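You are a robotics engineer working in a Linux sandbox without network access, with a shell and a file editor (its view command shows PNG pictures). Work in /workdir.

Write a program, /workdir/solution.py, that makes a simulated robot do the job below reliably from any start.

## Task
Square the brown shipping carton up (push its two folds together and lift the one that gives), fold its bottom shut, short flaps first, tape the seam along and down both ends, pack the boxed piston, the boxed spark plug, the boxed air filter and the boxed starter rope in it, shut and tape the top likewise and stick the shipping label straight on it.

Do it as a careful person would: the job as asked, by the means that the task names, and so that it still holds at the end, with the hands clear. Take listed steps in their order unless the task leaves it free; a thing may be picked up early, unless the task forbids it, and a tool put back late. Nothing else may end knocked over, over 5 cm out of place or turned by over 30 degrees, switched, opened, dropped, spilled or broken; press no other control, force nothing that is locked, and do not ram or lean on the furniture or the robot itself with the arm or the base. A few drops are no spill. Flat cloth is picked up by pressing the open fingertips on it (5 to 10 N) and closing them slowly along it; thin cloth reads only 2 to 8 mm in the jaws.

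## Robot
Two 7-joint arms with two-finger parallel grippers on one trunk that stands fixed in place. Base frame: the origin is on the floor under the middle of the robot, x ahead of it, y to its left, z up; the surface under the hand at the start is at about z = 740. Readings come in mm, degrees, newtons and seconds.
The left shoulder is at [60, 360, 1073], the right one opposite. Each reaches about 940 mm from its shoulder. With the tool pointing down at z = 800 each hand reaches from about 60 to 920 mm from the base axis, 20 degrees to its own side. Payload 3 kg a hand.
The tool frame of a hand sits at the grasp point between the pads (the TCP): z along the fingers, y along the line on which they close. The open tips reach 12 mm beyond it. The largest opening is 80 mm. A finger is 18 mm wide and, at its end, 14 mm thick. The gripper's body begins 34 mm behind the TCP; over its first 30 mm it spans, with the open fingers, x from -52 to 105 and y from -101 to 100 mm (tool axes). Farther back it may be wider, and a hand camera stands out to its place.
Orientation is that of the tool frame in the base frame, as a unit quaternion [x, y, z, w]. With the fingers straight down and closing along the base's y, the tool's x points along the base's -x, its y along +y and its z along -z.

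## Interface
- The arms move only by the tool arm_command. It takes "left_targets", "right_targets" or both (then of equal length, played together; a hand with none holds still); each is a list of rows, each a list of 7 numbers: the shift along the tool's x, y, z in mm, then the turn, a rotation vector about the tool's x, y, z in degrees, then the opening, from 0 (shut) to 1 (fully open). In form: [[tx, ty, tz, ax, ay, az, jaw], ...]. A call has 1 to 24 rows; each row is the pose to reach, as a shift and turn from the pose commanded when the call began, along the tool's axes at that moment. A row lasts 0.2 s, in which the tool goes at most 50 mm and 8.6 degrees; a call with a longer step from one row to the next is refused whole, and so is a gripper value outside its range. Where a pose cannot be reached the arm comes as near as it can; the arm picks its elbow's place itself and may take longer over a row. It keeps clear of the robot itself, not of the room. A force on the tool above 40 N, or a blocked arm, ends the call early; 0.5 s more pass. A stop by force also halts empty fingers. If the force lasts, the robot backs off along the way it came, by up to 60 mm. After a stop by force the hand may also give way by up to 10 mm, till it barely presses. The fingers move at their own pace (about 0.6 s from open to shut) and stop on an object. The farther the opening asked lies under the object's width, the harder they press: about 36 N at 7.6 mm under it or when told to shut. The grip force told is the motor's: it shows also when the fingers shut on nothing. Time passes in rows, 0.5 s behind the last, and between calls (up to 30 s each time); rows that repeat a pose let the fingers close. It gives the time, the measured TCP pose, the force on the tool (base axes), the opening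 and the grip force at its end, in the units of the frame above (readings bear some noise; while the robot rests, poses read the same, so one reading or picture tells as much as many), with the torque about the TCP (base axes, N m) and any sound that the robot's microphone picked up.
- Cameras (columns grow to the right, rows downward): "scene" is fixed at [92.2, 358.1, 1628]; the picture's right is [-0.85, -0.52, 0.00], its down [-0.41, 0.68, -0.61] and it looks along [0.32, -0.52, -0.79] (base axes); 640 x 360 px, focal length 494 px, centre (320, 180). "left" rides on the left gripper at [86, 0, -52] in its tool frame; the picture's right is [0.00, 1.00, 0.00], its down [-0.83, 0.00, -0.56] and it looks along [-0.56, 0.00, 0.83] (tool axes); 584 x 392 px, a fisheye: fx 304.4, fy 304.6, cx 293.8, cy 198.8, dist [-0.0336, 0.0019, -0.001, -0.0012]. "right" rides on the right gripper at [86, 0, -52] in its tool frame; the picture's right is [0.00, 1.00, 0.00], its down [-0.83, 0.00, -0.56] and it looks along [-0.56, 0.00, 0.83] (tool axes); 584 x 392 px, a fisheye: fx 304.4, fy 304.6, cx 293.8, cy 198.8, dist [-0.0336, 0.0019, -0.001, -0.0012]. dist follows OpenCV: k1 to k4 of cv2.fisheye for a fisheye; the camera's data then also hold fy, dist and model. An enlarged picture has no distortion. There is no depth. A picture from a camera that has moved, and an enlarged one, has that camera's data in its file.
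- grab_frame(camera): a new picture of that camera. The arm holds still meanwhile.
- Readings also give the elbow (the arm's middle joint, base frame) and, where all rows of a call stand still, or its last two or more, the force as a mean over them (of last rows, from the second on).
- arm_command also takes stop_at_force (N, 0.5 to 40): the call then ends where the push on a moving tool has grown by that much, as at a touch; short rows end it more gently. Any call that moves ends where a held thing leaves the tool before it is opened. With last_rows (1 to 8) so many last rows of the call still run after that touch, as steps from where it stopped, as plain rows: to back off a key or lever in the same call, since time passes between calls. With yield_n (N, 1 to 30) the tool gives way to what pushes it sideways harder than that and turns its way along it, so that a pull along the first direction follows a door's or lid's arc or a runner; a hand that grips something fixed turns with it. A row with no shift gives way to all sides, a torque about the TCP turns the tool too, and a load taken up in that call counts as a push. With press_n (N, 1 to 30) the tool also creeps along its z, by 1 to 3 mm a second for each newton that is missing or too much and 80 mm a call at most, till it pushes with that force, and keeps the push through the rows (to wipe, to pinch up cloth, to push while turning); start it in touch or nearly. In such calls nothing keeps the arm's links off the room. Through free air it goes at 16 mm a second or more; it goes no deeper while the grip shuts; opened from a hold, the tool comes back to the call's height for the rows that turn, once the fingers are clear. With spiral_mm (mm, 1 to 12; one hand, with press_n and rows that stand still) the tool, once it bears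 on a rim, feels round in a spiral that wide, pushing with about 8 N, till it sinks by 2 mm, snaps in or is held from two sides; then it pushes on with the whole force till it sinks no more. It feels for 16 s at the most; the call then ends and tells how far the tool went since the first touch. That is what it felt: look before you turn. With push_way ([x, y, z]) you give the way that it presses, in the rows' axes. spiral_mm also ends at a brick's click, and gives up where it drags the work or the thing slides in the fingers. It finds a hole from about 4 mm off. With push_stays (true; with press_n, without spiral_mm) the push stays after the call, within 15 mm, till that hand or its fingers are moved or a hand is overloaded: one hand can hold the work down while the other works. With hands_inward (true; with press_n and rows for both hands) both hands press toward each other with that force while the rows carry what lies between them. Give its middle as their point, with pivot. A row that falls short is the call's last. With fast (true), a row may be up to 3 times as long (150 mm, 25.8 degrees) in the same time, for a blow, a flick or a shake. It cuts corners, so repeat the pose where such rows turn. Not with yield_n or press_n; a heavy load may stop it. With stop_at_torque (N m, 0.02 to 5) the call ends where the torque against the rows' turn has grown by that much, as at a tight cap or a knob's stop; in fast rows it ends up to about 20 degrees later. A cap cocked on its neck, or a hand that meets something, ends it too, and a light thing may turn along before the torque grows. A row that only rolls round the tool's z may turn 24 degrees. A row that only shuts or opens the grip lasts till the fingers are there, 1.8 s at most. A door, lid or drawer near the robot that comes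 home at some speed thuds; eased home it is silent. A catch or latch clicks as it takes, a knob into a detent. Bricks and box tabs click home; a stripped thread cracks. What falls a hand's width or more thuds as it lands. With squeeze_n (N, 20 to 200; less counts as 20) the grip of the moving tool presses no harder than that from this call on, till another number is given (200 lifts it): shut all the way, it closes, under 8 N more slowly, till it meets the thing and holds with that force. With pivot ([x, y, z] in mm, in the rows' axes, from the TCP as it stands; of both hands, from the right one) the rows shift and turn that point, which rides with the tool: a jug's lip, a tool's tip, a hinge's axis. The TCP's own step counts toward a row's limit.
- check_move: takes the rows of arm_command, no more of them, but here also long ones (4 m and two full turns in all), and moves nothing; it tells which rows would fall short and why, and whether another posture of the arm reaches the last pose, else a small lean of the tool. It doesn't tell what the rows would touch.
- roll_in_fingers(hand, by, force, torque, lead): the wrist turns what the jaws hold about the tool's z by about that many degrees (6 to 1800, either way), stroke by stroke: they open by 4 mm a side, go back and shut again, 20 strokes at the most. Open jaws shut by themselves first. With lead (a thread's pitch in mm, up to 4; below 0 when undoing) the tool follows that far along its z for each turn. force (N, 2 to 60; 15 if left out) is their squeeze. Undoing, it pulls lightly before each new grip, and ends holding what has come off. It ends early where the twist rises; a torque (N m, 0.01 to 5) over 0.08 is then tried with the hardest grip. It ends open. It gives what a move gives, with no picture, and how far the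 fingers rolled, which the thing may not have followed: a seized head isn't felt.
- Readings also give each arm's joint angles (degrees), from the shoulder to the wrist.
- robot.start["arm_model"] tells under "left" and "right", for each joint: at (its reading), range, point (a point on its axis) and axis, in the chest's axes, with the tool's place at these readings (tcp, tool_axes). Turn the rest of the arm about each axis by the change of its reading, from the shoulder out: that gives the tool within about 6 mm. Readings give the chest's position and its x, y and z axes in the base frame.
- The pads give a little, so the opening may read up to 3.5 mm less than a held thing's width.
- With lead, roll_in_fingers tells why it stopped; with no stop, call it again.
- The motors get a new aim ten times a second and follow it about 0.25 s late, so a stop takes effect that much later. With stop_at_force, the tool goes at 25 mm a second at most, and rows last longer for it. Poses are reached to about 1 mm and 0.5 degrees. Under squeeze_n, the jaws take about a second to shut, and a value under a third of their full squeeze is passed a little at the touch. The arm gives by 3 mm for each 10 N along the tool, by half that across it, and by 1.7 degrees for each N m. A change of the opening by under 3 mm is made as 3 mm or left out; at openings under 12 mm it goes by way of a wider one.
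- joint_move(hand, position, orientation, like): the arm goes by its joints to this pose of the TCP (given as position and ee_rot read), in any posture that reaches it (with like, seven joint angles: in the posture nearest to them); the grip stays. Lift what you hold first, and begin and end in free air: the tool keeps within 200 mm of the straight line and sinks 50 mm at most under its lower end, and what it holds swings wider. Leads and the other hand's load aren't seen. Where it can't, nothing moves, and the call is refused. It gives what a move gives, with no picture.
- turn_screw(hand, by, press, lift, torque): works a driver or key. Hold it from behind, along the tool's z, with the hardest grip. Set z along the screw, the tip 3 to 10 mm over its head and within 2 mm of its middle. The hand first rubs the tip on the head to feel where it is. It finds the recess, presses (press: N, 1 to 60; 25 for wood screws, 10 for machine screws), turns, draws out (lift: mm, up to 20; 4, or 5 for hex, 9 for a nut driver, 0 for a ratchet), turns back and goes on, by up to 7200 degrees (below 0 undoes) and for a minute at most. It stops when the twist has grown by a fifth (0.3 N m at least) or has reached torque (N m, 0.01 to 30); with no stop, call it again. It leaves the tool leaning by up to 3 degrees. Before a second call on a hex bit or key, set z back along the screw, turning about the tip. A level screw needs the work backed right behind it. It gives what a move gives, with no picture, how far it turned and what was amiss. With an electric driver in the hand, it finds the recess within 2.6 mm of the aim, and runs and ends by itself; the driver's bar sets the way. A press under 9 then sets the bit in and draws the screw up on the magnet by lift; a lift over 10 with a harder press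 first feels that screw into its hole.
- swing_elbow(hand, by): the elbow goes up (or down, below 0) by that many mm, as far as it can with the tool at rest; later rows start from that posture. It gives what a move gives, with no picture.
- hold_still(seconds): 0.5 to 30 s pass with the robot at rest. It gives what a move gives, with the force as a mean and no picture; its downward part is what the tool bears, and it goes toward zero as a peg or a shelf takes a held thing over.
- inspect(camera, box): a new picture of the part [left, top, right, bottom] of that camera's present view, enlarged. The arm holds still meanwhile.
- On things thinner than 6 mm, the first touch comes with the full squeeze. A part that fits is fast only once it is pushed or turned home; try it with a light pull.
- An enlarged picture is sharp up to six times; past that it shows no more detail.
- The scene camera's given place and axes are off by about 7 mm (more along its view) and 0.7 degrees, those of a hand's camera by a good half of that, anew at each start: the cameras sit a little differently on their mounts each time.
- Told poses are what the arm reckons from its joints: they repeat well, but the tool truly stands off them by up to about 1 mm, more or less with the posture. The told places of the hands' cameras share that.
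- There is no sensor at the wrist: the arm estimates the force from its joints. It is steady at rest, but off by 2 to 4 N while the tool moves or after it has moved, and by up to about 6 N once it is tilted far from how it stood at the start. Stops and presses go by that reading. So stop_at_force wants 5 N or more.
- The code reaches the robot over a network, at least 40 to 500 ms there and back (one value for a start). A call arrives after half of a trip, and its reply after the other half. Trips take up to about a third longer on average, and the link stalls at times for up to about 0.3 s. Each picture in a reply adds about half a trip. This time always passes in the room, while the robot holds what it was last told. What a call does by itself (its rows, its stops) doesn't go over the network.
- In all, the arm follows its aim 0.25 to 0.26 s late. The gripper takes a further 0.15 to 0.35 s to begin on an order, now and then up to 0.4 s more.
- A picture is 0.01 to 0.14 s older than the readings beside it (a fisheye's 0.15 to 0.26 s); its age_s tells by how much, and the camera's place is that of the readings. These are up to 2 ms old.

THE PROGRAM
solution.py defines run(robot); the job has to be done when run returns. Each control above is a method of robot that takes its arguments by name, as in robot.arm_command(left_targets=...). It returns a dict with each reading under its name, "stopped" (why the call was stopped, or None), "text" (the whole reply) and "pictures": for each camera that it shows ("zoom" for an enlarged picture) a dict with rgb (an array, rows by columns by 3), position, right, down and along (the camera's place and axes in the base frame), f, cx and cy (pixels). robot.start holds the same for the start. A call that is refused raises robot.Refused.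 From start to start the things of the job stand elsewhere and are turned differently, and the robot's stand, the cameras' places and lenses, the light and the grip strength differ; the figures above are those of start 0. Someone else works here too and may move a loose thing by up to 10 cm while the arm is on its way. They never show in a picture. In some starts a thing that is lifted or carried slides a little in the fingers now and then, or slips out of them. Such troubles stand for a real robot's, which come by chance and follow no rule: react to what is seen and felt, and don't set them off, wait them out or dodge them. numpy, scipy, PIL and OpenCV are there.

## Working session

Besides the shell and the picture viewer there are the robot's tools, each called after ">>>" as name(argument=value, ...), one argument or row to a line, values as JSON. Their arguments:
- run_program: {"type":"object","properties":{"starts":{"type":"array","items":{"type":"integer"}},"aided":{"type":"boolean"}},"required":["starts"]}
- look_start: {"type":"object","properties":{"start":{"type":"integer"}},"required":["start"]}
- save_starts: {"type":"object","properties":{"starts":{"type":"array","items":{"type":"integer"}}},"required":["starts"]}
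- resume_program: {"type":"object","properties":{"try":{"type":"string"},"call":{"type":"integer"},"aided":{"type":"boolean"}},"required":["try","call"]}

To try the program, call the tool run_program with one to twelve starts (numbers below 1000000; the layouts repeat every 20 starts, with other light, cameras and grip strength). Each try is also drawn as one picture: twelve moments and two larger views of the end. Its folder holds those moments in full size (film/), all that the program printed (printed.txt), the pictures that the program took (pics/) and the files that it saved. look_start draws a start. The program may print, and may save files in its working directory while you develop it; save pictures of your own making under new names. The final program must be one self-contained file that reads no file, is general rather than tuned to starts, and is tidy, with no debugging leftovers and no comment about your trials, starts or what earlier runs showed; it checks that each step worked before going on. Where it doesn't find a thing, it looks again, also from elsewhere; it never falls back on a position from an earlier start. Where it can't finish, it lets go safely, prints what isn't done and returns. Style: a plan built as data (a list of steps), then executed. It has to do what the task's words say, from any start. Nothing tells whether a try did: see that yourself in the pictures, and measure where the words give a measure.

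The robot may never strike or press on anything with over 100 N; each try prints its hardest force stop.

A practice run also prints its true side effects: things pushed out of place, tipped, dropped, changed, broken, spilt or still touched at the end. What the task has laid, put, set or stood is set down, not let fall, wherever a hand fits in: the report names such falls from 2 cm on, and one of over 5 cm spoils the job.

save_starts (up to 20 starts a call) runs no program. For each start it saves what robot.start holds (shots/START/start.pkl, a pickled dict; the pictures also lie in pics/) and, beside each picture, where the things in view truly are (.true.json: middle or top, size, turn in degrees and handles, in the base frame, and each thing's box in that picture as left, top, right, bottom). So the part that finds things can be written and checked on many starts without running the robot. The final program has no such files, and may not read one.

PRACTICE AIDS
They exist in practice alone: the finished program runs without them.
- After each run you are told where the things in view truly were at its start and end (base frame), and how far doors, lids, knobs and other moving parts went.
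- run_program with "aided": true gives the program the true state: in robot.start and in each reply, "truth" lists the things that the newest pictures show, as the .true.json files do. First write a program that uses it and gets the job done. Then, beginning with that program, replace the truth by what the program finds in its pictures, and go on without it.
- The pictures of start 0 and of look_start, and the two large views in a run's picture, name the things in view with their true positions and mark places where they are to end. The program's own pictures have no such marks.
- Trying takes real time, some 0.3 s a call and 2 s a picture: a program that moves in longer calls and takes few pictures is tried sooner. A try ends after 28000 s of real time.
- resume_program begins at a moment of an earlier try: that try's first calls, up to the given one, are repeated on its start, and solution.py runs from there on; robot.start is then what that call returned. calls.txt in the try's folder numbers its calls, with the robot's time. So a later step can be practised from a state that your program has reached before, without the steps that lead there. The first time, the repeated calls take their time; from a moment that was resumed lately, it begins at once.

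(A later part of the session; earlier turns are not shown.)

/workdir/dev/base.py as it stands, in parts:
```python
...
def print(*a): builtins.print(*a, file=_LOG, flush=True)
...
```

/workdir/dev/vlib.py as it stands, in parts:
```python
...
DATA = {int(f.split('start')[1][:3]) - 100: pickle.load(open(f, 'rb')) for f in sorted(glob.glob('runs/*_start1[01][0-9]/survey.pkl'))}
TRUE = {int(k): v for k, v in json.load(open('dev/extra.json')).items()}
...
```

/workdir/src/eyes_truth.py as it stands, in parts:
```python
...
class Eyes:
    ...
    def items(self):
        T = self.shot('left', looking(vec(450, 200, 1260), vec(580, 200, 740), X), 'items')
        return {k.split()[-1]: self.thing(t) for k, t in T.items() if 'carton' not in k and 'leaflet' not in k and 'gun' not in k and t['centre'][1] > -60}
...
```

```bash
cd /workdir && cat src/skills.py
```

```text
# ---------------------------------------------------------------- the job

LENGTH, WIDTH, WALL, FLAP, BOARD = 240.0, 170.0, 102.0, 85.0, 3.5     # between the hinges
ON_FLAPS, UPRIGHT = TABLE + FLAP + WALL / 2, TABLE + 1 + WALL / 2       # heights of the walls' middle
HIGH, CARRY = 1130.0, 1030.0                                            # clear all that is on the table
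SQUARE_YAW = 266.0
SHOULDER = {'left': vec(60, 360, 1073), 'right': vec(60, -360, 1073)}
GRIP_TILT, ROLLER, LEG = 22.0, vec(177, -32, 0), 48.0
GUN_PARTS = [(vec(-52, 0, 0), vec(130, 22, 28)), (vec(103, 19, 0), vec(174, 126, 52))]
GUN_RODS = [(vec(-105, 0, 0), vec(0, 0, 0), 16, 4), (vec(40, 5, 0), vec(170, -25, 0), 26, 5), (vec(48, 48, 0), vec(95, 48, 0), 28, 2)]
PARKED = {'left': Pose(vec(430, 300, HIGH), tool_axes(-Z, -X), 80), 'right': Pose(vec(430, -520, HIGH), tool_axes(-Z, -X), 80)}


class Carton(namedtuple('Carton', 'c yaw')):
    """The erected carton: middle of its walls and the heading of its length, toward the right hand."""

    @property
    def along(self):
        return heading(self.yaw)

    @property
    def across(self):
        return heading(self.yaw + 90)

    @property
    def top(self):
        return self.c + (WALL / 2 + BOARD) * Z

    def short_hinge(self, outward):
        return self.c + outward * LENGTH / 2 + (WALL / 2 - 4) * Z

    def long_hinge(self, outward):
        return self.c + outward * WIDTH / 2 + WALL / 2 * Z


def way_up(side, pose):
    """Out of a wall's way: up, then on up to where the arm is at ease while the hand rights itself."""
    lean = level(-pose.R[:, 2], 0)
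    righted = Rotation.align_vectors([-Z], [pose.R[:, 2]])[0].as_matrix() @ pose.R
    reach = level(pose.p + 90 * lean - SHOULDER[side], 0)
    at_ease = SHOULDER[side] + unit(reach) * np.clip(np.linalg.norm(reach), 380, 570)
    return [pose.by(60 * Z + 25 * lean), Pose(level(at_ease, HIGH), righted, pose.jaw)]


class Job:
    def __init__(self, robot):
        self.hands = Hands(robot)
        self.eyes = Eyes(robot, self.hands)
        self.edge = self.things = self.berth = self.carton = self.gun_rest = None
        self.stacks = {-1: 0, 1: 0}

    # ------------------------------------------------------------ small moves

    def lift(self, *sides, speed=35):
        paths = {side: [self.hands.aim[side].at(max(HIGH, self.hands.aim[side].p[2]))] for side in sides}
        self.hands.move(speed=speed, loose=True, **paths)

    def park(self, side):
        if max(self.hands.aim[side].gap(PARKED[side])) > 5:
            self.hands.ready(side, [PARKED[side]])

    def approach(self, pairs):
        """Brings both hands to just above the first of these pairs of poses, ready to follow them."""
        self.park('left')
        left, right = ([*way_up(side, path[0])[::-1], *path, *way_up(side, path[-1])] for side, path in zip(SIDES, zip(*pairs)))
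        self.hands.ready('left', left, self.hands.ready('right', right))
        self.hands.both((left[1], right[1]), speed=35)

    def withdraw(self, *sides):
        self.hands.move(speed=30, loose=True, **{side: way_up(side, self.hands.aim[side]) for side in sides})

    def see_carton(self, z, state):
        self.park('left')
        self.carton = self.eyes.carton(Carton(level(self.carton.c, z), self.carton.yaw), state)
        return self.carton

    # ------------------------------------------------------------ erecting

    def survey(self):
        self.edge, self.things = self.eyes.survey()
        room = (self.edge - 230) / 2
        self.berth = Carton(vec(448 + room, -200, 0), 249 - .16 * room)

    def room_for_squaring(self, flat):
        """The nearest place for the flat carton where the hands fit beside both folds."""
        gun = self.things['gun']
        points = np.vstack([thing.outline() for name, thing in self.things.items() if name != 'gun']
                           + [gun.part(*part).outline() for part in GUN_PARTS])
        hand_spaces = [(vec(-225, 0, 50), vec(40, 70, 100)), (vec(220, 0, 50), vec(30, 70, 100)), (vec(210, 0, 90), vec(20, 200, 100)),
                       (vec(-225, 0, 90), vec(40, 210, 100)), (vec(-270, 0, 90), vec(140, 40, 100))]
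        farthest = max(flat.outline()[:, 0].max(), self.edge + 385)

        def between(goal, k):
            return Thing(flat.c + k * (goal.c - flat.c), flat.yaw + k * (goal.yaw - flat.yaw), flat.size)

        def merit(goal):
            room = min(goal.part(*space).clearance(points) for space in hand_spaces)
            way = [between(goal, k) for k in (.25, .5, .75, 1)]
            rubbing = max(min(8, flat.clearance(points)) - min(step.clearance(points) for step in way),
                          max(step.outline()[:, 0].max() for step in way) - farthest, self.edge + 90 - goal.c[0], 0)
            moved = np.linalg.norm(goal.c - flat.c) + 2 * abs(goal.yaw - flat.yaw)
            cramped = max(0, abs(goal.yaw - SQUARE_YAW) - (goal.c[0] - 320) / 20) + max(0, abs(goal.c[0] - 530) - 90) / 4
            return min(room, 12) - 3 * rubbing - .04 * moved - 4 * (moved > 0) - 2 * cramped

        return max((Thing(flat.c + vec(x, y, 0), yaw, flat.size) for x in range(-90, 76, 15) for y in range(-75, 76, 15)
                    for yaw in (flat.yaw, *(SQUARE_YAW + np.arange(-12, 13, 6)))), key=merit)

    def make_room(self):
        """Slides the flat carton under the fingertips to where it can be squared."""
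        hands = self.hands
        self.park('left')
        flat = self.eyes.flat_carton()
        goal = self.room_for_squaring(flat)
        log('   slide', flat.c, flat.yaw, goal.c - flat.c, goal.yaw)
        if np.allclose(goal.c, flat.c) and goal.yaw == flat.yaw:
            return

        def pair(k, height):
            c, u = flat.c + k * (goal.c - flat.c), heading(flat.yaw + k * (goal.yaw - flat.yaw))
            return [Pose(level(c + l * u, TABLE + height + TIP), tool_axes(-Z, np.sign(l) * u), 36) for l in (-95, 135)]

        self.approach([pair(k, 10) for k in (0, .5, 1)])
        hands.both(pair(0, 40), speed=20)
        hands.both(pair(0, 16), speed=8)
        hands.both(pair(0, 5), speed=2)
        note(self, 'pressed')
        hands.both(*[pair(k, 5) for k in np.linspace(.2, 1, 5)], speed=6, spin=2)
        note(self, 'slid')
        hands.both(pair(1, 20), speed=5)
        self.withdraw(*SIDES)

    def square_up(self):
        """Squeezes the folds together, lifts the one that gives and bends the tube past square, so that it stays."""
        hands = self.hands
        self.park('left')
        flat = self.eyes.flat_carton()
        u = heading(flat.yaw)
        fold = level(flat.c - (LENGTH + WIDTH) / 2 * u, TABLE + BOARD)

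        def pair(angle, slide, left_tilt, squeeze, right_tilt, press=0):
            low = fold + slide * u
            inset = squeeze / 2 - BOARD * sin(angle)
            left = on_wall(low + inset * u + (2 * TIP_X * sin(left_tilt) - .5) * Z, -u, Z, left_tilt, 36)
            edge = low + (LENGTH - inset + WIDTH * cos(angle)) * u + (WIDTH * sin(angle) + BOARD - press) * Z
            right = on_wall(edge, u, Z, -right_tilt, 36)
            return left, right.by(8.4 * right.R[:, 2])

        wide = pair(2, 0, 3, -20, 12)
        rising = [pair(*stage) for stage in [
            (2, 0, 3, 22, 12), (7, 0, 3, 22, 12), (12, 0, 3, 18, 12), (20, 8, 3, 12, 14), (30, 20, 3, 10, 18), (45, 48, 3, 8, 24),
            (60, 85, 14, 6, 30), (75, 120, 28, 4, 38), (84, 135, 34, 2, 44, 3), (90, 135, 34, 0, 46, 6)]]
        over = [pair(angle, 135, 0, 0, 46, 6)[1] for angle in (100, 110, 120, 128, 138)]
        self.approach([wide] + rising)
        hands.both([pose.by(30 * Z) for pose in wide], speed=15)
        hands.both(wide, speed=6)
        hands.both(rising[0], speed=3)
        note(self, 'squeezed')
        hands.both(rising[1], speed=2)
        hands.both(*rising[2:], speed=5, spin=2)
        note(self, 'risen')
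        hands.shift('left', -20 * u + 20 * Z, speed=5)
        hands.go('left', hands.aim['left'].by(-50 * u + 80 * Z), way_up('left', hands.aim['left'].by(-150 * u))[1], speed=30)
        hands.go('right', *over[:-1], speed=6)
        hands.go('right', over[-1], touch=10)
        note(self, 'over')
        hands.go('right', *[pair(angle, 135, 0, 0, 46)[1] for angle in (125, 112, 100)], speed=8)
        hands.shift('right', 25 * u + 35 * Z, speed=6)
        hands.shift('right', 40 * u + 30 * Z, speed=15)
        self.withdraw('right')
        self.carton = Carton(level(flat.c + 45 * u, TABLE + WIDTH / 2 + BOARD), flat.yaw)

    def transport(self, stages, spot, lead=0, jaw=14):
        """Clasps the carton by its end walls, carries it through the stages (middle, yaw, roll, hands' tilt) and lets go.

        The fingers lie at `spot` (away from the robot, up) from the walls' middle, and the hands are rolled by `lead`.
        """
        def clasp(c, yaw, roll, tilt, squeeze=12):
            along = heading(yaw)
            middle = c + turn(along, -roll) @ (spot[0] * heading(yaw + 90) + spot[1] * Z)
            return [on_wall(middle + side * (LENGTH / 2 + BOARD - squeeze / 2) * along, side * along,
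                            turn(along, -roll - lead) @ Z, tilt, jaw) for side in (-1, 1)]

        hands = self.hands
        pairs = [clasp(*stage) for stage in stages]
        wide, free = clasp(*stages[0], -36), clasp(*stages[-1], -36)
        self.approach([wide, *pairs, free])
        hands.both(wide, speed=15)
        hands.both(pairs[0], speed=4)
        note(self, 'clasped')
        hands.both(*pairs[1:-1], speed=14, spin=5)
        hands.both(pairs[-1], speed=4)
        note(self, 'set down')
        hands.both(free, speed=6)
        self.withdraw(*SIDES)

    def stand_up(self):
        """Stands the tube on its top flaps at the work place."""
        tube = self.see_carton(self.carton.c[2], 'lying')
        goal = level(self.berth.c, ON_FLAPS)
        self.transport([(tube.c, tube.yaw, 0, 45), (tube.c + 70 * Z, tube.yaw, 0, 45), (goal + 55 * Z, self.berth.yaw, 25, 55),
                        (goal + 55 * Z, self.berth.yaw, 60, 70), (goal + 35 * Z, self.berth.yaw, 90, 82), (goal + 10 * Z, self.berth.yaw, 90, 82),
                        (goal - Z, self.berth.yaw, 90, 82)], (-28, 35), 10)
        self.carton = Carton(goal, self.berth.yaw)

    def turn_upright(self):
        """Rolls the carton over, onto its taped bottom."""
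        carton, goal = self.see_carton(ON_FLAPS, 'shut'), level(self.berth.c, UPRIGHT)
        high = level(self.berth.c, ON_FLAPS + 55)
        self.transport([(carton.c, carton.yaw, 0, 47), (carton.c + 40 * Z, carton.yaw, 0, 47)]
                       + [(high, self.berth.yaw, roll, 55 + roll / 3) for roll in range(0, 181, 30)]
                       + [(goal + 10 * Z, self.berth.yaw, 180, 118), (goal - Z, self.berth.yaw, 180, 118)], (0, -22), jaw=36)
        self.carton = Carton(goal, self.berth.yaw)

    # ------------------------------------------------------------ flaps

    def tip_flap(self, hinge, inward, R, final):
        """Sets the shut fingertips on a standing flap's edge and leads it inward along its arc."""
        def on_edge(angle, lift=0):
            edge = hinge + FLAP * (Z * cos(angle) + inward * sin(angle)) + BOARD * (Z * sin(angle) - inward * cos(angle) / 2)
            return Pose(edge - 7 * inward * sin(angle) ** 8 + (TIP + lift) * Z, R, 0)

        hands = self.hands
        hands.ready('right', [on_edge(0).at(max(HIGH, on_edge(0, 40).p[2])), on_edge(0), on_edge(final)])
        hands.go('right', on_edge(0, 25), speed=35)
        hands.trim('right')
        hands.go('right', on_edge(0, 5), speed=8)
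        if not hands.go('right', on_edge(0, -7), touch=5):
            raise Trouble('the fingers missed the edge of a flap')
        felt = np.clip(hands.aim['right'].p[2] - on_edge(0).p[2], -3, 3)
        note(self, f'edge {felt:.1f}')
        hands.go('right', *[on_edge(angle, felt + lift) for angle, lift in ((0, -4), (5, -5), (10, -5), (20, -3.5), (30, -1))], speed=5)
        hands.go('right', *[on_edge(angle) for angle in np.linspace(40, final, 5)], speed=8)
        note(self, 'tipped')
        hands.go('right', *[on_edge(angle, 5) for angle in (70, 55, 40)], on_edge(40, 45), speed=18)

    def crease_flap(self, hinge, inward, R):
        """Leads a half folded short flap into the carton and pinches it against its wall, so that it springs back to level."""
        def leading(angle, reach=48, off=0):
            face = hinge + reach * (Z * cos(angle) + inward * sin(angle)) + (BOARD + off) * (Z * sin(angle) - inward * cos(angle))
            return Pose(face - inward * (28 + TIP_Y * np.clip((95 - angle) / 10, 0, 1)) + TIP * Z, R, 56)

        def pinch(jaw):
            return Pose(hinge + inward * (jaw / 2 - BOARD) + (TIP - 41) * Z, R, jaw)

        hands = self.hands
        first = leading(35, off=8)
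        hands.go('right', first.at(hands.aim['right'].p[2]), first, speed=20)
        hands.go('right', *[leading(angle) for angle in (45, 60, 75, 85, 95, 110, 125)], leading(138, 50), speed=7, loose=True)
        note(self, 'led')
        hands.go('right', pinch(40), pinch(40), pinch(30), pinch(30), pinch(23), pinch(23), pinch(23), speed=6, loose=True)
        note(self, 'pinched')
        hands.go('right', *[pinch(56).by(-4 * inward)] * 3, pinch(56).by(-4 * inward + 45 * Z), speed=12, loose=True)
        hands.shift('right', 110 * Z, speed=30)

    def fold_short_flaps(self, z):
        for end, state in ((1, 'open'), (-1, 'one short')):
            carton = self.see_carton(z, state)
            outward, R = end * carton.along, tool_axes(-Z, -carton.across)
            hinge = carton.short_hinge(outward) + 27 * carton.across
            self.tip_flap(hinge, -outward, R, 80)
            self.crease_flap(hinge, -outward, R)
            self.lift('right')

    def fold_long_flaps(self, z):
        for side, state in ((-1, 'shorts'), (1, 'one long')):
            carton = self.see_carton(z, state)
            outward = side * carton.across
            self.tip_flap(carton.long_hinge(outward), -outward, tool_axes(-Z, -carton.across), 91)
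            self.lift('right')

    # ------------------------------------------------------------ packing

    def grip_on(self, item, obstacles, final):
        """The grip across a box that best clears its neighbours, rolled if need be, and how far the box then hangs below the TCP."""
        options = []
        for quarter in range(4):
            length, width = item.size[[quarter % 2, 1 - quarter % 2]]
            toward = heading(item.yaw + 90 * quarter)
            point = item.c + np.clip(49 - length / 2, 0, length / 2 - 11) * toward
            for roll in (0, -6, 6, -12, 12, -17, 17) if width < 62 else ():
                jaw = width + 22
                height = max(item.size[2] - 6, 29, TIP + 5 + (jaw / 2 + TIP_Y) * abs(sin(roll)))
                pose = Pose(level(point, TABLE + height), turn(toward, roll) @ tool_axes(-Z, toward), jaw)
                room = min(thing.distance(hand_points(pose)) for thing in obstacles)
                merit = min(room, 8) + min(room, 20) / 10 - abs(roll) / 4 - pose.gap(final)[1] / 200
                options.append((merit, room, pose, width, height - width / 2 * abs(sin(roll))))
        merit, room, *best = max(options, key=lambda option: option[0])
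        log('   grip', round(room), best[0].R[:, 2], best[2])
        if room < 0:
            raise Trouble('there is no room for the hand')
        return best

    def pack(self, name):
        """Sets a box on the lower of two stacks in the carton's middle, where the short flaps pass them."""
        hands = self.hands
        carton = self.see_carton(UPRIGHT, 'empty')
        self.park('right')
        self.things.update(self.eyes.items())
        item = self.things.pop(name)
        side = min(self.stacks, key=self.stacks.get)
        outward = side * carton.across
        floor = Pose(level(carton.c + 28 * outward, TABLE + BOARD + self.stacks[side]), tool_axes(-Z, -outward), 0)
        grip, width, hang = self.grip_on(item, [*self.things.values(), Thing(level(carton.c, TABLE + 95), carton.yaw, vec(247, 177, 190))], floor)
        over, place = grip._replace(R=tool_axes(-Z, grip.R[:, 0])).at(CARRY), floor.by(hang * Z)
        hands.ready('left', [over.at(HIGH), grip, over])
        hands.go('left', grip.by(70 * Z), speed=35)
        hands.trim('left')
        hands.go('left', grip.by(25 * Z), speed=15)
        hands.go('left', grip, speed=6)
        hands.set_jaw('left', 0, 6)
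        note(self, 'gripped', at=item.c)
        hands.go('left', grip.opened(0).by(20 * Z), speed=6)
        hands.go('left', grip.opened(0).by(80 * Z), over.opened(0), speed=25)
        if abs(hands.pose('left').jaw - width) > 6:
            raise Trouble(f'the {name} is not in the hand')
        hands.ready('left', [place.at(CARRY), place])
        hands.go('left', place.by(175 * Z), speed=20)
        hands.trim('left')
        hands.go('left', place.by(110 * Z), speed=8)
        note(self, 'in')
        hands.go('left', place.by(14 * Z), speed=12)
        note(self, 'low')
        hands.go('left', place.at(max(place.p[2] - 3, TABLE + 35)), speed=3, touch=5)
        note(self, f'set {hands.pose("left").p[2] - place.p[2]:.1f}')
        hands.set_jaw('left', width + 18)
        hands.shift('left', 30 * Z, speed=8)
        hands.go('left', hands.aim['left'].at(CARRY), speed=20)
        self.lift('left')
        self.stacks[side] += item.size[2]

    # ------------------------------------------------------------ taping

    @staticmethod
    def gun_grip(axes):
        """The hand's orientation on the handle; axes: toward the roller, toward the roll's side, across."""
        return axes @ tool_axes(vec(sin(GRIP_TILT), 0, -cos(GRIP_TILT)), X)

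    def take_gun(self):
        hands = self.hands
        gun = self.eyes.gun()
        pose = Pose(gun.c, self.gun_grip(gun.axes), 46)
        hands.ready('right', [pose.at(HIGH), pose])
        hands.go('right', pose.by(40 * Z), speed=35)
        hands.go('right', pose, speed=8)
        hands.set_jaw('right', 0, 6)
        note(self, 'gun')
        self.gun_rest = pose.opened(0)
        hands.arms['right'].load = [(a @ self.gun_grip(np.eye(3)), b @ self.gun_grip(np.eye(3)), radius, n) for a, b, radius, n in GUN_RODS]
        hands.shift('right', 60 * Z, speed=10)
        hands.go('right', hands.aim['right'].at(HIGH + 80), speed=25)

    def put_gun_back(self):
        hands, rest = self.hands, self.gun_rest
        hands.ready('right', [rest.at(HIGH + 80), rest])
        hands.go('right', rest.by(30 * Z), speed=25)
        hands.go('right', rest.by(-3 * Z), touch=6)
        note(self, 'gun down')
        hands.set_jaw('right', 46)
        hands.arms['right'].load = []
        hands.shift('right', 40 * Z, speed=12)
        self.lift('right')

    def roller(self, l, height, lean=0):
        """The right hand's pose for the roller's axis at l along the seam and a height over it; lean tips the handle ahead."""
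        t = self.carton.along
        nose, trail = -(Z * cos(lean) + t * sin(lean)), Z * sin(lean) - t * cos(lean)
        axes = np.column_stack([nose, trail, np.cross(nose, trail)])
        return Pose(self.carton.top + l * t + height * Z - axes @ ROLLER, self.gun_grip(axes), 0)

    @staticmethod
    def pressing(point, back, jaw):
        """The edges of both fingertips on a level face, the hand leaning toward `back`."""
        R = tool_axes(-Z * cos(25) - back * sin(25), back)
        return Pose(point - R @ vec(TIP_X, 0, TIP), R, jaw)

    def straddle(self, angle, lift=0):
        """One finger of the left hand on each long flap, near its edge, where the flaps stand at this angle."""
        carton, reach = self.carton, 74
        apart = WIDTH / 2 - reach * sin(angle - 6) + BOARD * cos(angle)
        height = reach * cos(angle) + BOARD * (sin(angle) - 1) + lift
        point = carton.top + 75 * carton.along - 3 * cos(angle) * carton.across + height * Z
        return self.pressing(point, heading(carton.yaw - 148), min(80, 2 * apart / cos(32)))

    def beside_seam(self, lift):
        carton = self.carton
        return self.pressing(carton.top + 15 * carton.along - 64 * carton.across + lift * Z, -carton.across, 30)

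    def hold_shut(self):
        hands, roller, side = self.hands, self.roller, -self.carton.across
        route = [roller(-135, 135).by(160 * side), roller(-175, 50).by(110 * side), roller(-160, -60), roller(-135, 12), roller(-100, 12), roller(0, 12, 10),
                 roller(112, 12, 10), roller(112, 12, 63), roller(135, -66, 63), roller(140, -66, 34), roller(200, 60, 25)]
        postures = hands.ready('right', route)
        note(self, 'jm')
        hands.go('right', *route[1:3], speed=20)
        above = self.straddle(35, 25)
        hands.ready('left', [above.by(200 * side + 60 * Z), above, *[self.straddle(90)] * 2, *[self.beside_seam(0)] * 2], postures[[2, 2, 2, 4, 4, 5]])
        hands.go('left', above, speed=30)
        hands.trim('left')
        for angles in ((35, 42, 48, 54), (60, 66, 72), (78, 84, 90)):
            hands.go('left', *[self.straddle(angle) for angle in angles], speed=4)
            note(self, angles)
        hands.go('left', self.straddle(90, -14), speed=2)
        note(self, 'held', 'z0')
        shot(self, 'left', 'held')
        if hands.pose('left').p[2] > self.straddle(90).p[2] + 4:
            raise Trouble('the long flaps do not lie flat')

    def bear(self, pose, normal, force, unloaded):
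        """Eases the roller onto a face till it bears on it with this force; returns the shift that took."""
        hands = self.hands
        arm = pose.R @ self.gun_grip(np.eye(3)).T @ ROLLER / 1000
        compliance = .25 + 18 * np.sum(np.cross(arm, normal) ** 2)
        weights = vec(1, 18)[:, None]
        wrenches = np.array([(weights * [axis, np.cross(arm, axis)]).ravel() for axis in np.eye(3)]).T
        shift = 0
        for _ in range(12):
            hands.go('right', pose.by(-shift * normal), speed=3)
            missing = force - normal @ np.linalg.lstsq(wrenches, (weights * (hands.wrench('right') - unloaded)).ravel())[0]
            log('   bear', round(shift, 1), round(force - missing, 1), hands.wrench('right')[0] - unloaded[0])
            if abs(missing) < force / 5:
                return -shift * normal
            shift += np.clip(missing * compliance, -3, 3)
        raise Trouble('the roller does not meet the carton')

    def tape(self):
        hands, roller, t = self.hands, self.roller, self.carton.along
        hands.go('right', roller(-150, -LEG), speed=10)
        hands.trim('right')
        unloaded = hands.wrench('right')
        off = self.bear(roller(-142, -LEG), -t, 3.5, unloaded)
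        hands.go('right', *[roller(*at).by(off) for at in ((-138, -LEG), (-134, -LEG), (-134, -LEG), (-134, -4), (-132, 2), (-131, 7))], speed=4)
        hands.go('right', roller(-116, 9), speed=4)
        off = self.bear(roller(-100, 9), Z, 9, unloaded)
        note(self, 'on top')
        hands.go('left', self.straddle(90, 25), self.beside_seam(25), self.beside_seam(6), speed=15, spin=6)
        hands.go('left', self.beside_seam(-14), speed=2)
        note(self, 'aside')
        hands.go('right', roller(-40, 9, 10).by(off), roller(112, 9, 10).by(off), speed=8)
        hands.go('right', *[roller(112, 9 - lean / 40, lean).by(off) for lean in (25, 40, 52, 63)], speed=8, spin=2.5)
        hands.go('right', *[roller(l, h, 63).by(off) for l, h in ((124, 7), (134, 5), (143, -1), (147, -19), (143, -19))], speed=4)
        hands.trim('right')
        unloaded = hands.wrench('right')
        off = self.bear(roller(139, -19, 63), t, 6, unloaded)
        off += self.bear(roller(139, -34, 63).by(off), t, 6, unloaded)
        hands.go('right', roller(139, -LEG, 63).by(off), speed=4)
        note(self, 'down')
        hands.heard = []
        for lean in (50, 44, 41, 38, 35, 32):
            hands.go('right', roller(128 + max(12, 26 * cos(lean) - 11 * sin(lean)), -LEG, lean).by(off), speed=3, spin=2)
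            note(self, lean)
            if 'snap' in ''.join(hands.heard):
                break
        else:
            raise Trouble('the tape is not cut')
        hands.go('right', roller(165, -LEG, lean), speed=5)
        hands.go('right', roller(200, 60, 25), speed=15)
        note(self, 'off')
        self.withdraw('left')

    # ------------------------------------------------------------ label

    @staticmethod
    def pinching(bend, forward, tilt, jaw=0, back=0):
        """The left hand on the label's end, which rises by tilt from where it bends."""
        R = tool_axes(forward * cos(tilt) - Z * sin(tilt), np.cross(forward, Z))
        tips = bend - (22 + back) * R[:, 2]
        R = turn(Z * cos(tilt) + forward * sin(tilt), 20) @ R
        return Pose(tips - TIP * R[:, 2], R, jaw)

    def lay_label(self):
        hands = self.hands
        carton = self.see_carton(UPRIGHT, 'shut')
        self.park('right')
        label = self.eyes.label()
        forward = heading(label.yaw + 90)
        pinch = self.pinching(label.c - 19 * forward, forward, 35, 56)
        before, off = pinch.by(-50 * forward), pinch.opened(0).by(200 * Z - 30 * forward)
        hands.ready('left', [before.by(200 * Z), before, pinch, off])
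        hands.go('left', before, speed=25)
        hands.trim('left')
        hands.go('left', pinch, speed=8)
        hands.set_jaw('left', 0, 6)
        hands.go('left', pinch.opened(0).by(35 * Z - 15 * forward), speed=4, loose=True)
        hands.go('left', off, speed=20, loose=True)
        far_end = carton.top - 43 * carton.across + 57 * carton.along

        def laying(slope, tilt, lift=0, jaw=0, back=0):
            return self.pinching(far_end + 76 * (Z * sin(slope) - carton.along * cos(slope)) + lift * Z, carton.along, tilt, jaw, back)

        hands.ready('left', [laying(47, 35, 90), laying(47, 35), laying(0, 58), laying(0, 58, 120)])
        hands.go('left', laying(47, 35, 10), speed=10, loose=True)
        hands.trim('left')
        hands.go('left', laying(47, 35, -1), laying(35, 41), laying(25, 47), laying(12, 54), laying(0, 58, 2.5), speed=4, loose=True)
        hands.set_jaw('left', 16)
        hands.go('left', laying(0, 58, 2.5, 16, 30), speed=3, loose=True)
        hands.go('left', laying(0, 58, 120, 16, 30), speed=20)
        note(self, 'laid')

    def press_label(self):
        hands = self.hands
        carton = self.see_carton(UPRIGHT, 'shut')
        spots = [Pose(carton.top - 43 * carton.across + l * carton.along + TIP * Z, tool_axes(-Z, carton.along), 24) for l in (38, 0, -38)]
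        hands.ready('right', [spots[0].at(HIGH), *spots])
        for spot in spots:
            hands.go('right', spot.by(12 * Z), speed=30)
            hands.go('right', spot.by(-12 * Z), touch=10)
            note(self, 'dab')
            hands.go('right', *[hands.aim['right']] * 3, spot.by(12 * Z), speed=8)
        self.lift('right')
```

```bash
cd /workdir && cat src/eyes_truth.py src/dbg.py dev/vlib.py src/mk; ls dev src tmp | head -120
```

```text
CAMERA_AT = vec(86, 0, -52)
CAMERA_AXES = np.column_stack([Y, vec(-.827, 0, -.562), vec(-.562, 0, .827)])
def looking(eye, target, down):
    z = unit(target - eye); y = unit(down - z * (down @ z))
    R = np.column_stack([np.cross(y, z), y, z]) @ CAMERA_AXES.T
    return Pose(eye - R @ CAMERA_AT, R, 80)
class Eyes:
    def __init__(self, robot, hands):
        self.robot, self.hands, self.n = robot, hands, 0
    def shot(self, side, pose, tag):
        self.hands.ready(side, [pose])
        rep = self.robot.grab_frame(camera=side); T = truth(rep); self.n += 1
        pickle.dump((rep['pictures'][side], T, self.hands.pose(side)._asdict()), open(f'v{self.n:02d}_{tag}.pkl', 'wb'))
        return T
    def thing(self, t):
        if t['name'] == 'red tape gun': return Thing(vec(*t['centre']) + turn(Z, t['yaw']) @ vec(-37.1, -16.9, 0), t['yaw'], vec(0, 0, 0))
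        return Thing(vec(*t['centre']), t['yaw'], vec(*t['size']))
    def survey(self):
        T = self.shot('right', looking(vec(430, -450, 1260), vec(560, -450, 740), X), 'survey')
        T.update(self.shot('left', looking(vec(450, 200, 1260), vec(580, 200, 740), X), 'survey'))
        return T['red tape gun']['centre'][0] - 214, {k.split()[-1]: self.thing(t) for k, t in T.items() if 'carton' not in k and 'leaflet' not in k}
    def flat_carton(self):
        T = self.shot('right', looking(vec(430, -200, 1260), vec(560, -200, 740), X), 'flat'); w = T['brown shipping carton back wall']
        yaw = yaw_of(vec(-w['axis'][1], w['axis'][0])) % 360; c = level(vec(*w['centre']) - 85 * heading(yaw), TABLE + 5)
        log('   flat', c, round(yaw, 1))
        return Thing(c, yaw, vec(410, 272, 10))
    def carton(self, guess, state, move=True):
        T = self.shot('right', looking(vec(min(guess.c[0] - 50, 480), guess.c[1], 1300), guess.c + 100 * Z, X), state.replace(' ', '_')) if move else {}
        T.update(truth(self.robot.grab_frame(camera='scene')))
        g = lambda n, k='centre': vec(*T['brown shipping carton' + n][k]) if 'brown shipping carton' + n in T else None
        pairs = [(g(' left wall'), g(' right wall')), (g(''), g(' back wall'))]
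        if state != 'lying': pairs += [(g(f' {a} {e} flap', 'pivot'), g(f' {b} {e} flap', 'pivot')) for a, b in (('left', 'right'), ('front', 'back')) for e in ('top', 'bottom')]
        cs = [(a + b) / 2 for a, b in pairs if a is not None and b is not None]
        c = np.mean(cs, 0) if cs else vec(*T['brown shipping carton inside']['top'])
        t = T.get('brown shipping carton') or T.get('brown shipping carton inside')
        yaw = t['yaw'] if t else next(yaw_of(v['axis']) for k, v in T.items() if 'flap' in k)
        log('   saw', state, 'off', (c - guess.c)[:2], round(wrap(yaw - guess.yaw, 90), 1), angles(T))
        return Carton(level(c, guess.c[2]), guess.yaw + wrap(yaw - guess.yaw, 90))
    def gun(self):
        return self.thing(self.shot('right', looking(vec(470, -490, 1200), vec(550, -490, 740), X), 'gun')['red tape gun'])
    def items(self):
        T = self.shot('left', looking(vec(450, 200, 1260), vec(580, 200, 740), X), 'items')
        return {k.split()[-1]: self.thing(t) for k, t in T.items() if 'carton' not in k and 'leaflet' not in k and 'gun' not in k and t['centre'][1] > -60}
    def label(self):
        return self.items()['label']
import sys, pickle, builtins, traceback
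from PIL import Image
np.set_printoptions(precision=1, suppress=True, linewidth=200)
_LOG = open('log.txt', 'w')
def log(*a): builtins.print(*a, file=_LOG, flush=True)
def truth(rep):
    t = rep.get('truth')
    if isinstance(t, dict): t = t['things']
    return {x['name']: x for x in t or []}
def angles(T):
    c = T.get('brown shipping carton')
    return (f"{c['centre']} {c['yaw']:.0f} {c['tilt']} " if c else '') + ' '.join(sorted(''.join(w[0] for w in n.split()[3:]).rstrip('f') + f"={t['now']:.0f}" for n, t in T.items() if 'now' in t and n.split()[3:] not in (['back', 'wall'],) and (abs(t['now']) > 3.5)))
class Spy:
    def __init__(s, robot):
        s._r = robot; s.start = dict(robot.start); s.Refused = robot.Refused; s.n = 0
        if 'arm_model' not in s.start: s.start['arm_model'] = MODEL['arm_model']; s.start['chest position'] = MODEL['chest position']
    def __getattr__(s, k):
        f = getattr(s._r, k)
        def call(**kw):
            r = f(**kw); s.n += 1
            if k == 'joint_move': log('   jm', kw['hand'], vec(*r[kw['hand'] + '_joint angles']).round())
            for l in r['text'].split('\n'):
                if l and (('heard' in l) or 'leant' in l or 'out of reach' in l): log('   >', l[:150])
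            if r.get('stopped') and 'as much as' not in r['stopped']: log('   STOP', r['stopped'][:110])
            return r
        return call
NOTE = True
def note(job, tag, name=None, at=None):
    h = job.hands; r = h.reply; s = f"[{r['time']:.0f}] {tag}"
    for side in SIDES:
        if h.aim[side].p[2] < HIGH - 5 or h.aim[side].jaw == 0: s += f" | {side[0]} d{h.pose(side).p - h.aim[side].p} F{h.force(side)} w{r[side + '_gripper_width']}"
    if NOTE:
        rep = h.robot.grab_frame(camera='scene'); s += ' | ' + angles(truth(rep))
        if name:
            pic = rep['pictures']['scene']; d = (job.carton.c if at is None else at) - pic['position']; k = pic['f'] / (d @ pic['along'])
            u, v, w = pic['cx'] + k * (d @ pic['right']), pic['cy'] + k * (d @ pic['down']), 220 * k
            z = h.robot.inspect(camera='scene', box=[int(max(0, u - w)), int(max(0, v - w)), int(min(640, u + w)), int(min(360, v + w))])
            Image.fromarray(z['pictures']['zoom']['rgb']).save(name + '.png')
    log(s)
def start_job(robot):
    job = Job(Spy(robot))
    for side in SIDES:
        if job.hands.reply[side + '_finger_force'] > 15: job.hands.aim[side] = job.hands.aim[side].opened(0)
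    return job
def play(job, steps):
    for name, *args in steps:
        log('==', name, *args, f'(call +{job.hands.robot.n})')
        try: getattr(job, name)(*args)
        except Exception:
            log('FAILED', [f'{f.name}:{f.lineno}' for f in traceback.extract_tb(sys.exc_info()[2])], repr(sys.exc_info()[1])[:300]); return False
    return True

def sync(job, z, edge=330):
    job.edge = edge; room = (edge - 230) / 2; job.berth = Carton(vec(448 + room, -200, 0), 249 - .16 * room)
    job.hands.reply = job.hands.robot.hold_still(seconds=1)
    job.carton = job.eyes.carton(Carton(level(job.berth.c, z), job.berth.yaw), 'sync', False)
def shot(job, side, name):
    rep = job.hands.robot.grab_frame(camera=side); Image.fromarray(rep['pictures'][side]['rgb']).save(name + '.png')
    T = truth(rep); T.update(truth(job.hands.robot.grab_frame(camera='scene')))
    pickle.dump((rep['pictures'][side], T, job.hands.pose(side)._asdict()), open(f'w_{name}.pkl', 'wb'))
def peek(job, side, eye, target, name, half=110):
    """debug: look at target, save the picture and an enlargement"""
    h = job.hands; best = None; other = SIDES[side == 'left']; ob = h.arms[other].balls(h.joints(other)[None])[0]
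    for dn in (-Z, Z, X, -X, Y, -Y):
        if abs(dn @ unit(target - eye)) > .9: continue
        pose = looking(eye, target, dn).opened(h.aim[side].jaw if h.aim[side].jaw > 0 else 80)
        m = h.arms[side].best_posture([pose.at(max(HIGH, pose.p[2])), pose], h.joints(side), [ob, ob])[1]
        if pose.p[2] < 800: m = -99
        if best is None or min(m, 12) > min(best[0], 12) + .1: best = (m, pose)
    pose = best[1]; log('   peek', name, best[0])
    if best[0] < 0: return
    h.ready(side, [pose.at(max(HIGH, pose.p[2])), pose]); h.go(side, pose, speed=30)
    rep = h.robot.grab_frame(camera=side); Image.fromarray(rep['pictures'][side]['rgb']).save(name + '.png')
    z = h.robot.inspect(camera=side, box=[int(294 - 1.5 * half), 199 - half, int(294 + 1.5 * half), 199 + half])
    Image.fromarray(z['pictures']['zoom']['rgb']).save(name + '_z.png')
    pickle.dump((rep['pictures'][side], z['pictures']['zoom'], truth(rep)), open(f'w_{name}.pkl', 'wb'))
    job.lift(side)
"""offline vision helpers: DATA[n][view] = (pic, truth, pose)"""
import sys, os, pickle, glob, json, time
os.chdir('/workdir')
exec(open('src/core.py').read())
from PIL import Image, ImageDraw
np.set_printoptions(precision=1, suppress=True, linewidth=200)
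log = print
DATA = {int(f.split('start')[1][:3]) - 100: pickle.load(open(f, 'rb')) for f in sorted(glob.glob('runs/*_start1[01][0-9]/survey.pkl'))}
TRUE = {int(k): v for k, v in json.load(open('dev/extra.json')).items()}
def sheet(ims, cols, name='tmp/a.png', scale=1):
    ims = [np.clip(np.asarray(i), 0, 255).astype(np.uint8) for i in ims]; ims = [np.dstack([i] * 3) if i.ndim == 2 else i for i in ims]
    h = max(i.shape[0] for i in ims); w = max(i.shape[1] for i in ims); rows = -(-len(ims) // cols)
    out = np.zeros((rows * h, cols * w, 3), np.uint8)
    for k, i in enumerate(ims): out[k // cols * h:k // cols * h + i.shape[0], k % cols * w:k % cols * w + i.shape[1]] = i
    im = Image.fromarray(out); im.resize((int(im.width * scale), int(im.height * scale)), Image.LANCZOS).save(name)
#!/bin/bash
# usage: src/mk eyesfile runfile
cd /workdir; cat src/core.py dev/model.py src/dbg.py src/$1 src/skills.py $2 > solution.py; python3 -m py_compile solution.py && echo ok
dev:
base.py
coll.py
e1.py
e10.py
e11.py
e12.py
e13.py
e14.py
e15.py
e16.py
e17.py
e2.py
e3.py
e4.py
e5.py
e6.py
e7.py
e8.py
e9.py
extra.json
geo.py
kin.py
lg
lib2.py
mall
mk.sh
mock.py
mockeyes.py
model.py
mv
pik.py
plan.py
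sq.py
t1.py
t2.py
t3.py
t4.py
t5.py
t6.py
vlib.py

src:
core.py
dbg.py
eyes_truth.py
mk
skills.py

tmp:
a.png
b.png
lay.py
log.txt
m1
m2
mont.py
plan.py
r.py
s1.py
s2.py
s3.py
s4.py
s5.py
s6.py
s7.py
scenes.png
sk_dbg.py
t.py
v.py
```

```bash
cd /workdir; cat tmp/r.py; python3 - <<'E'
exec(open('dev/vlib.py').read())
for n in (0,):
    for v,(pic,T,pose) in DATA[n].items():
        print(v, pic['rgb'].shape, {k:(np.round(x,3) if k!='rgb' else None) for k,x in pic.items()} if v in('rw','scene') else '')
    for k,t in DATA[n]['rw'][1].items(): print(k,t)
    print(TRUE[0])
E
```

```text
def run(robot):
    job = start_job(robot); h = job.hands; out = {}
    for side, k in (('right', -1), ('left', 1)):
        eye = vec(500, k * 280, 1130)
        views = [('c0', looking(eye, level(eye, 740), heading(70))), ('c1', looking(eye, level(eye, 740), heading(-70))), ('w', looking(vec(440, k * 200, 1260), vec(560, k * 200, 740), X)),
                 ('n', looking(vec(470, -490, 1130), vec(540, -490, 740), X) if k < 0 else looking(vec(580, 170, 1130), vec(660, 170, 740), X))]
        for tag, pose in views:
            h.go(side, pose, pose)
            rep = h.robot.grab_frame(camera=side); out[side[0] + tag] = (rep['pictures'][side], truth(rep), h.pose(side)._asdict())
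        h.go(side, Pose(vec(430, k * 420, 1200), tool_axes(-Z, X * -1), 80))
    out['scene'] = (robot.start['pictures']['scene'], truth(robot.start), None)
    pickle.dump(out, open('survey.pkl', 'wb'))
rc0 (392, 584, 3) 
rc1 (392, 584, 3) Traceback (most recent call last):
  File "<stdin>", line 4, in <module>
    return _wrapfunc(a, 'round', decimals=decimals, out=out)
    return _wrapit(obj, method, *args, **kwds)
    result = getattr(arr, method)(*args, **kwds)
numpy._core._exceptions._UFuncNoLoopError: ufunc 'multiply' did not contain a loop with signature matching types (dtype('<U7'), dtype('float64')) -> None
```

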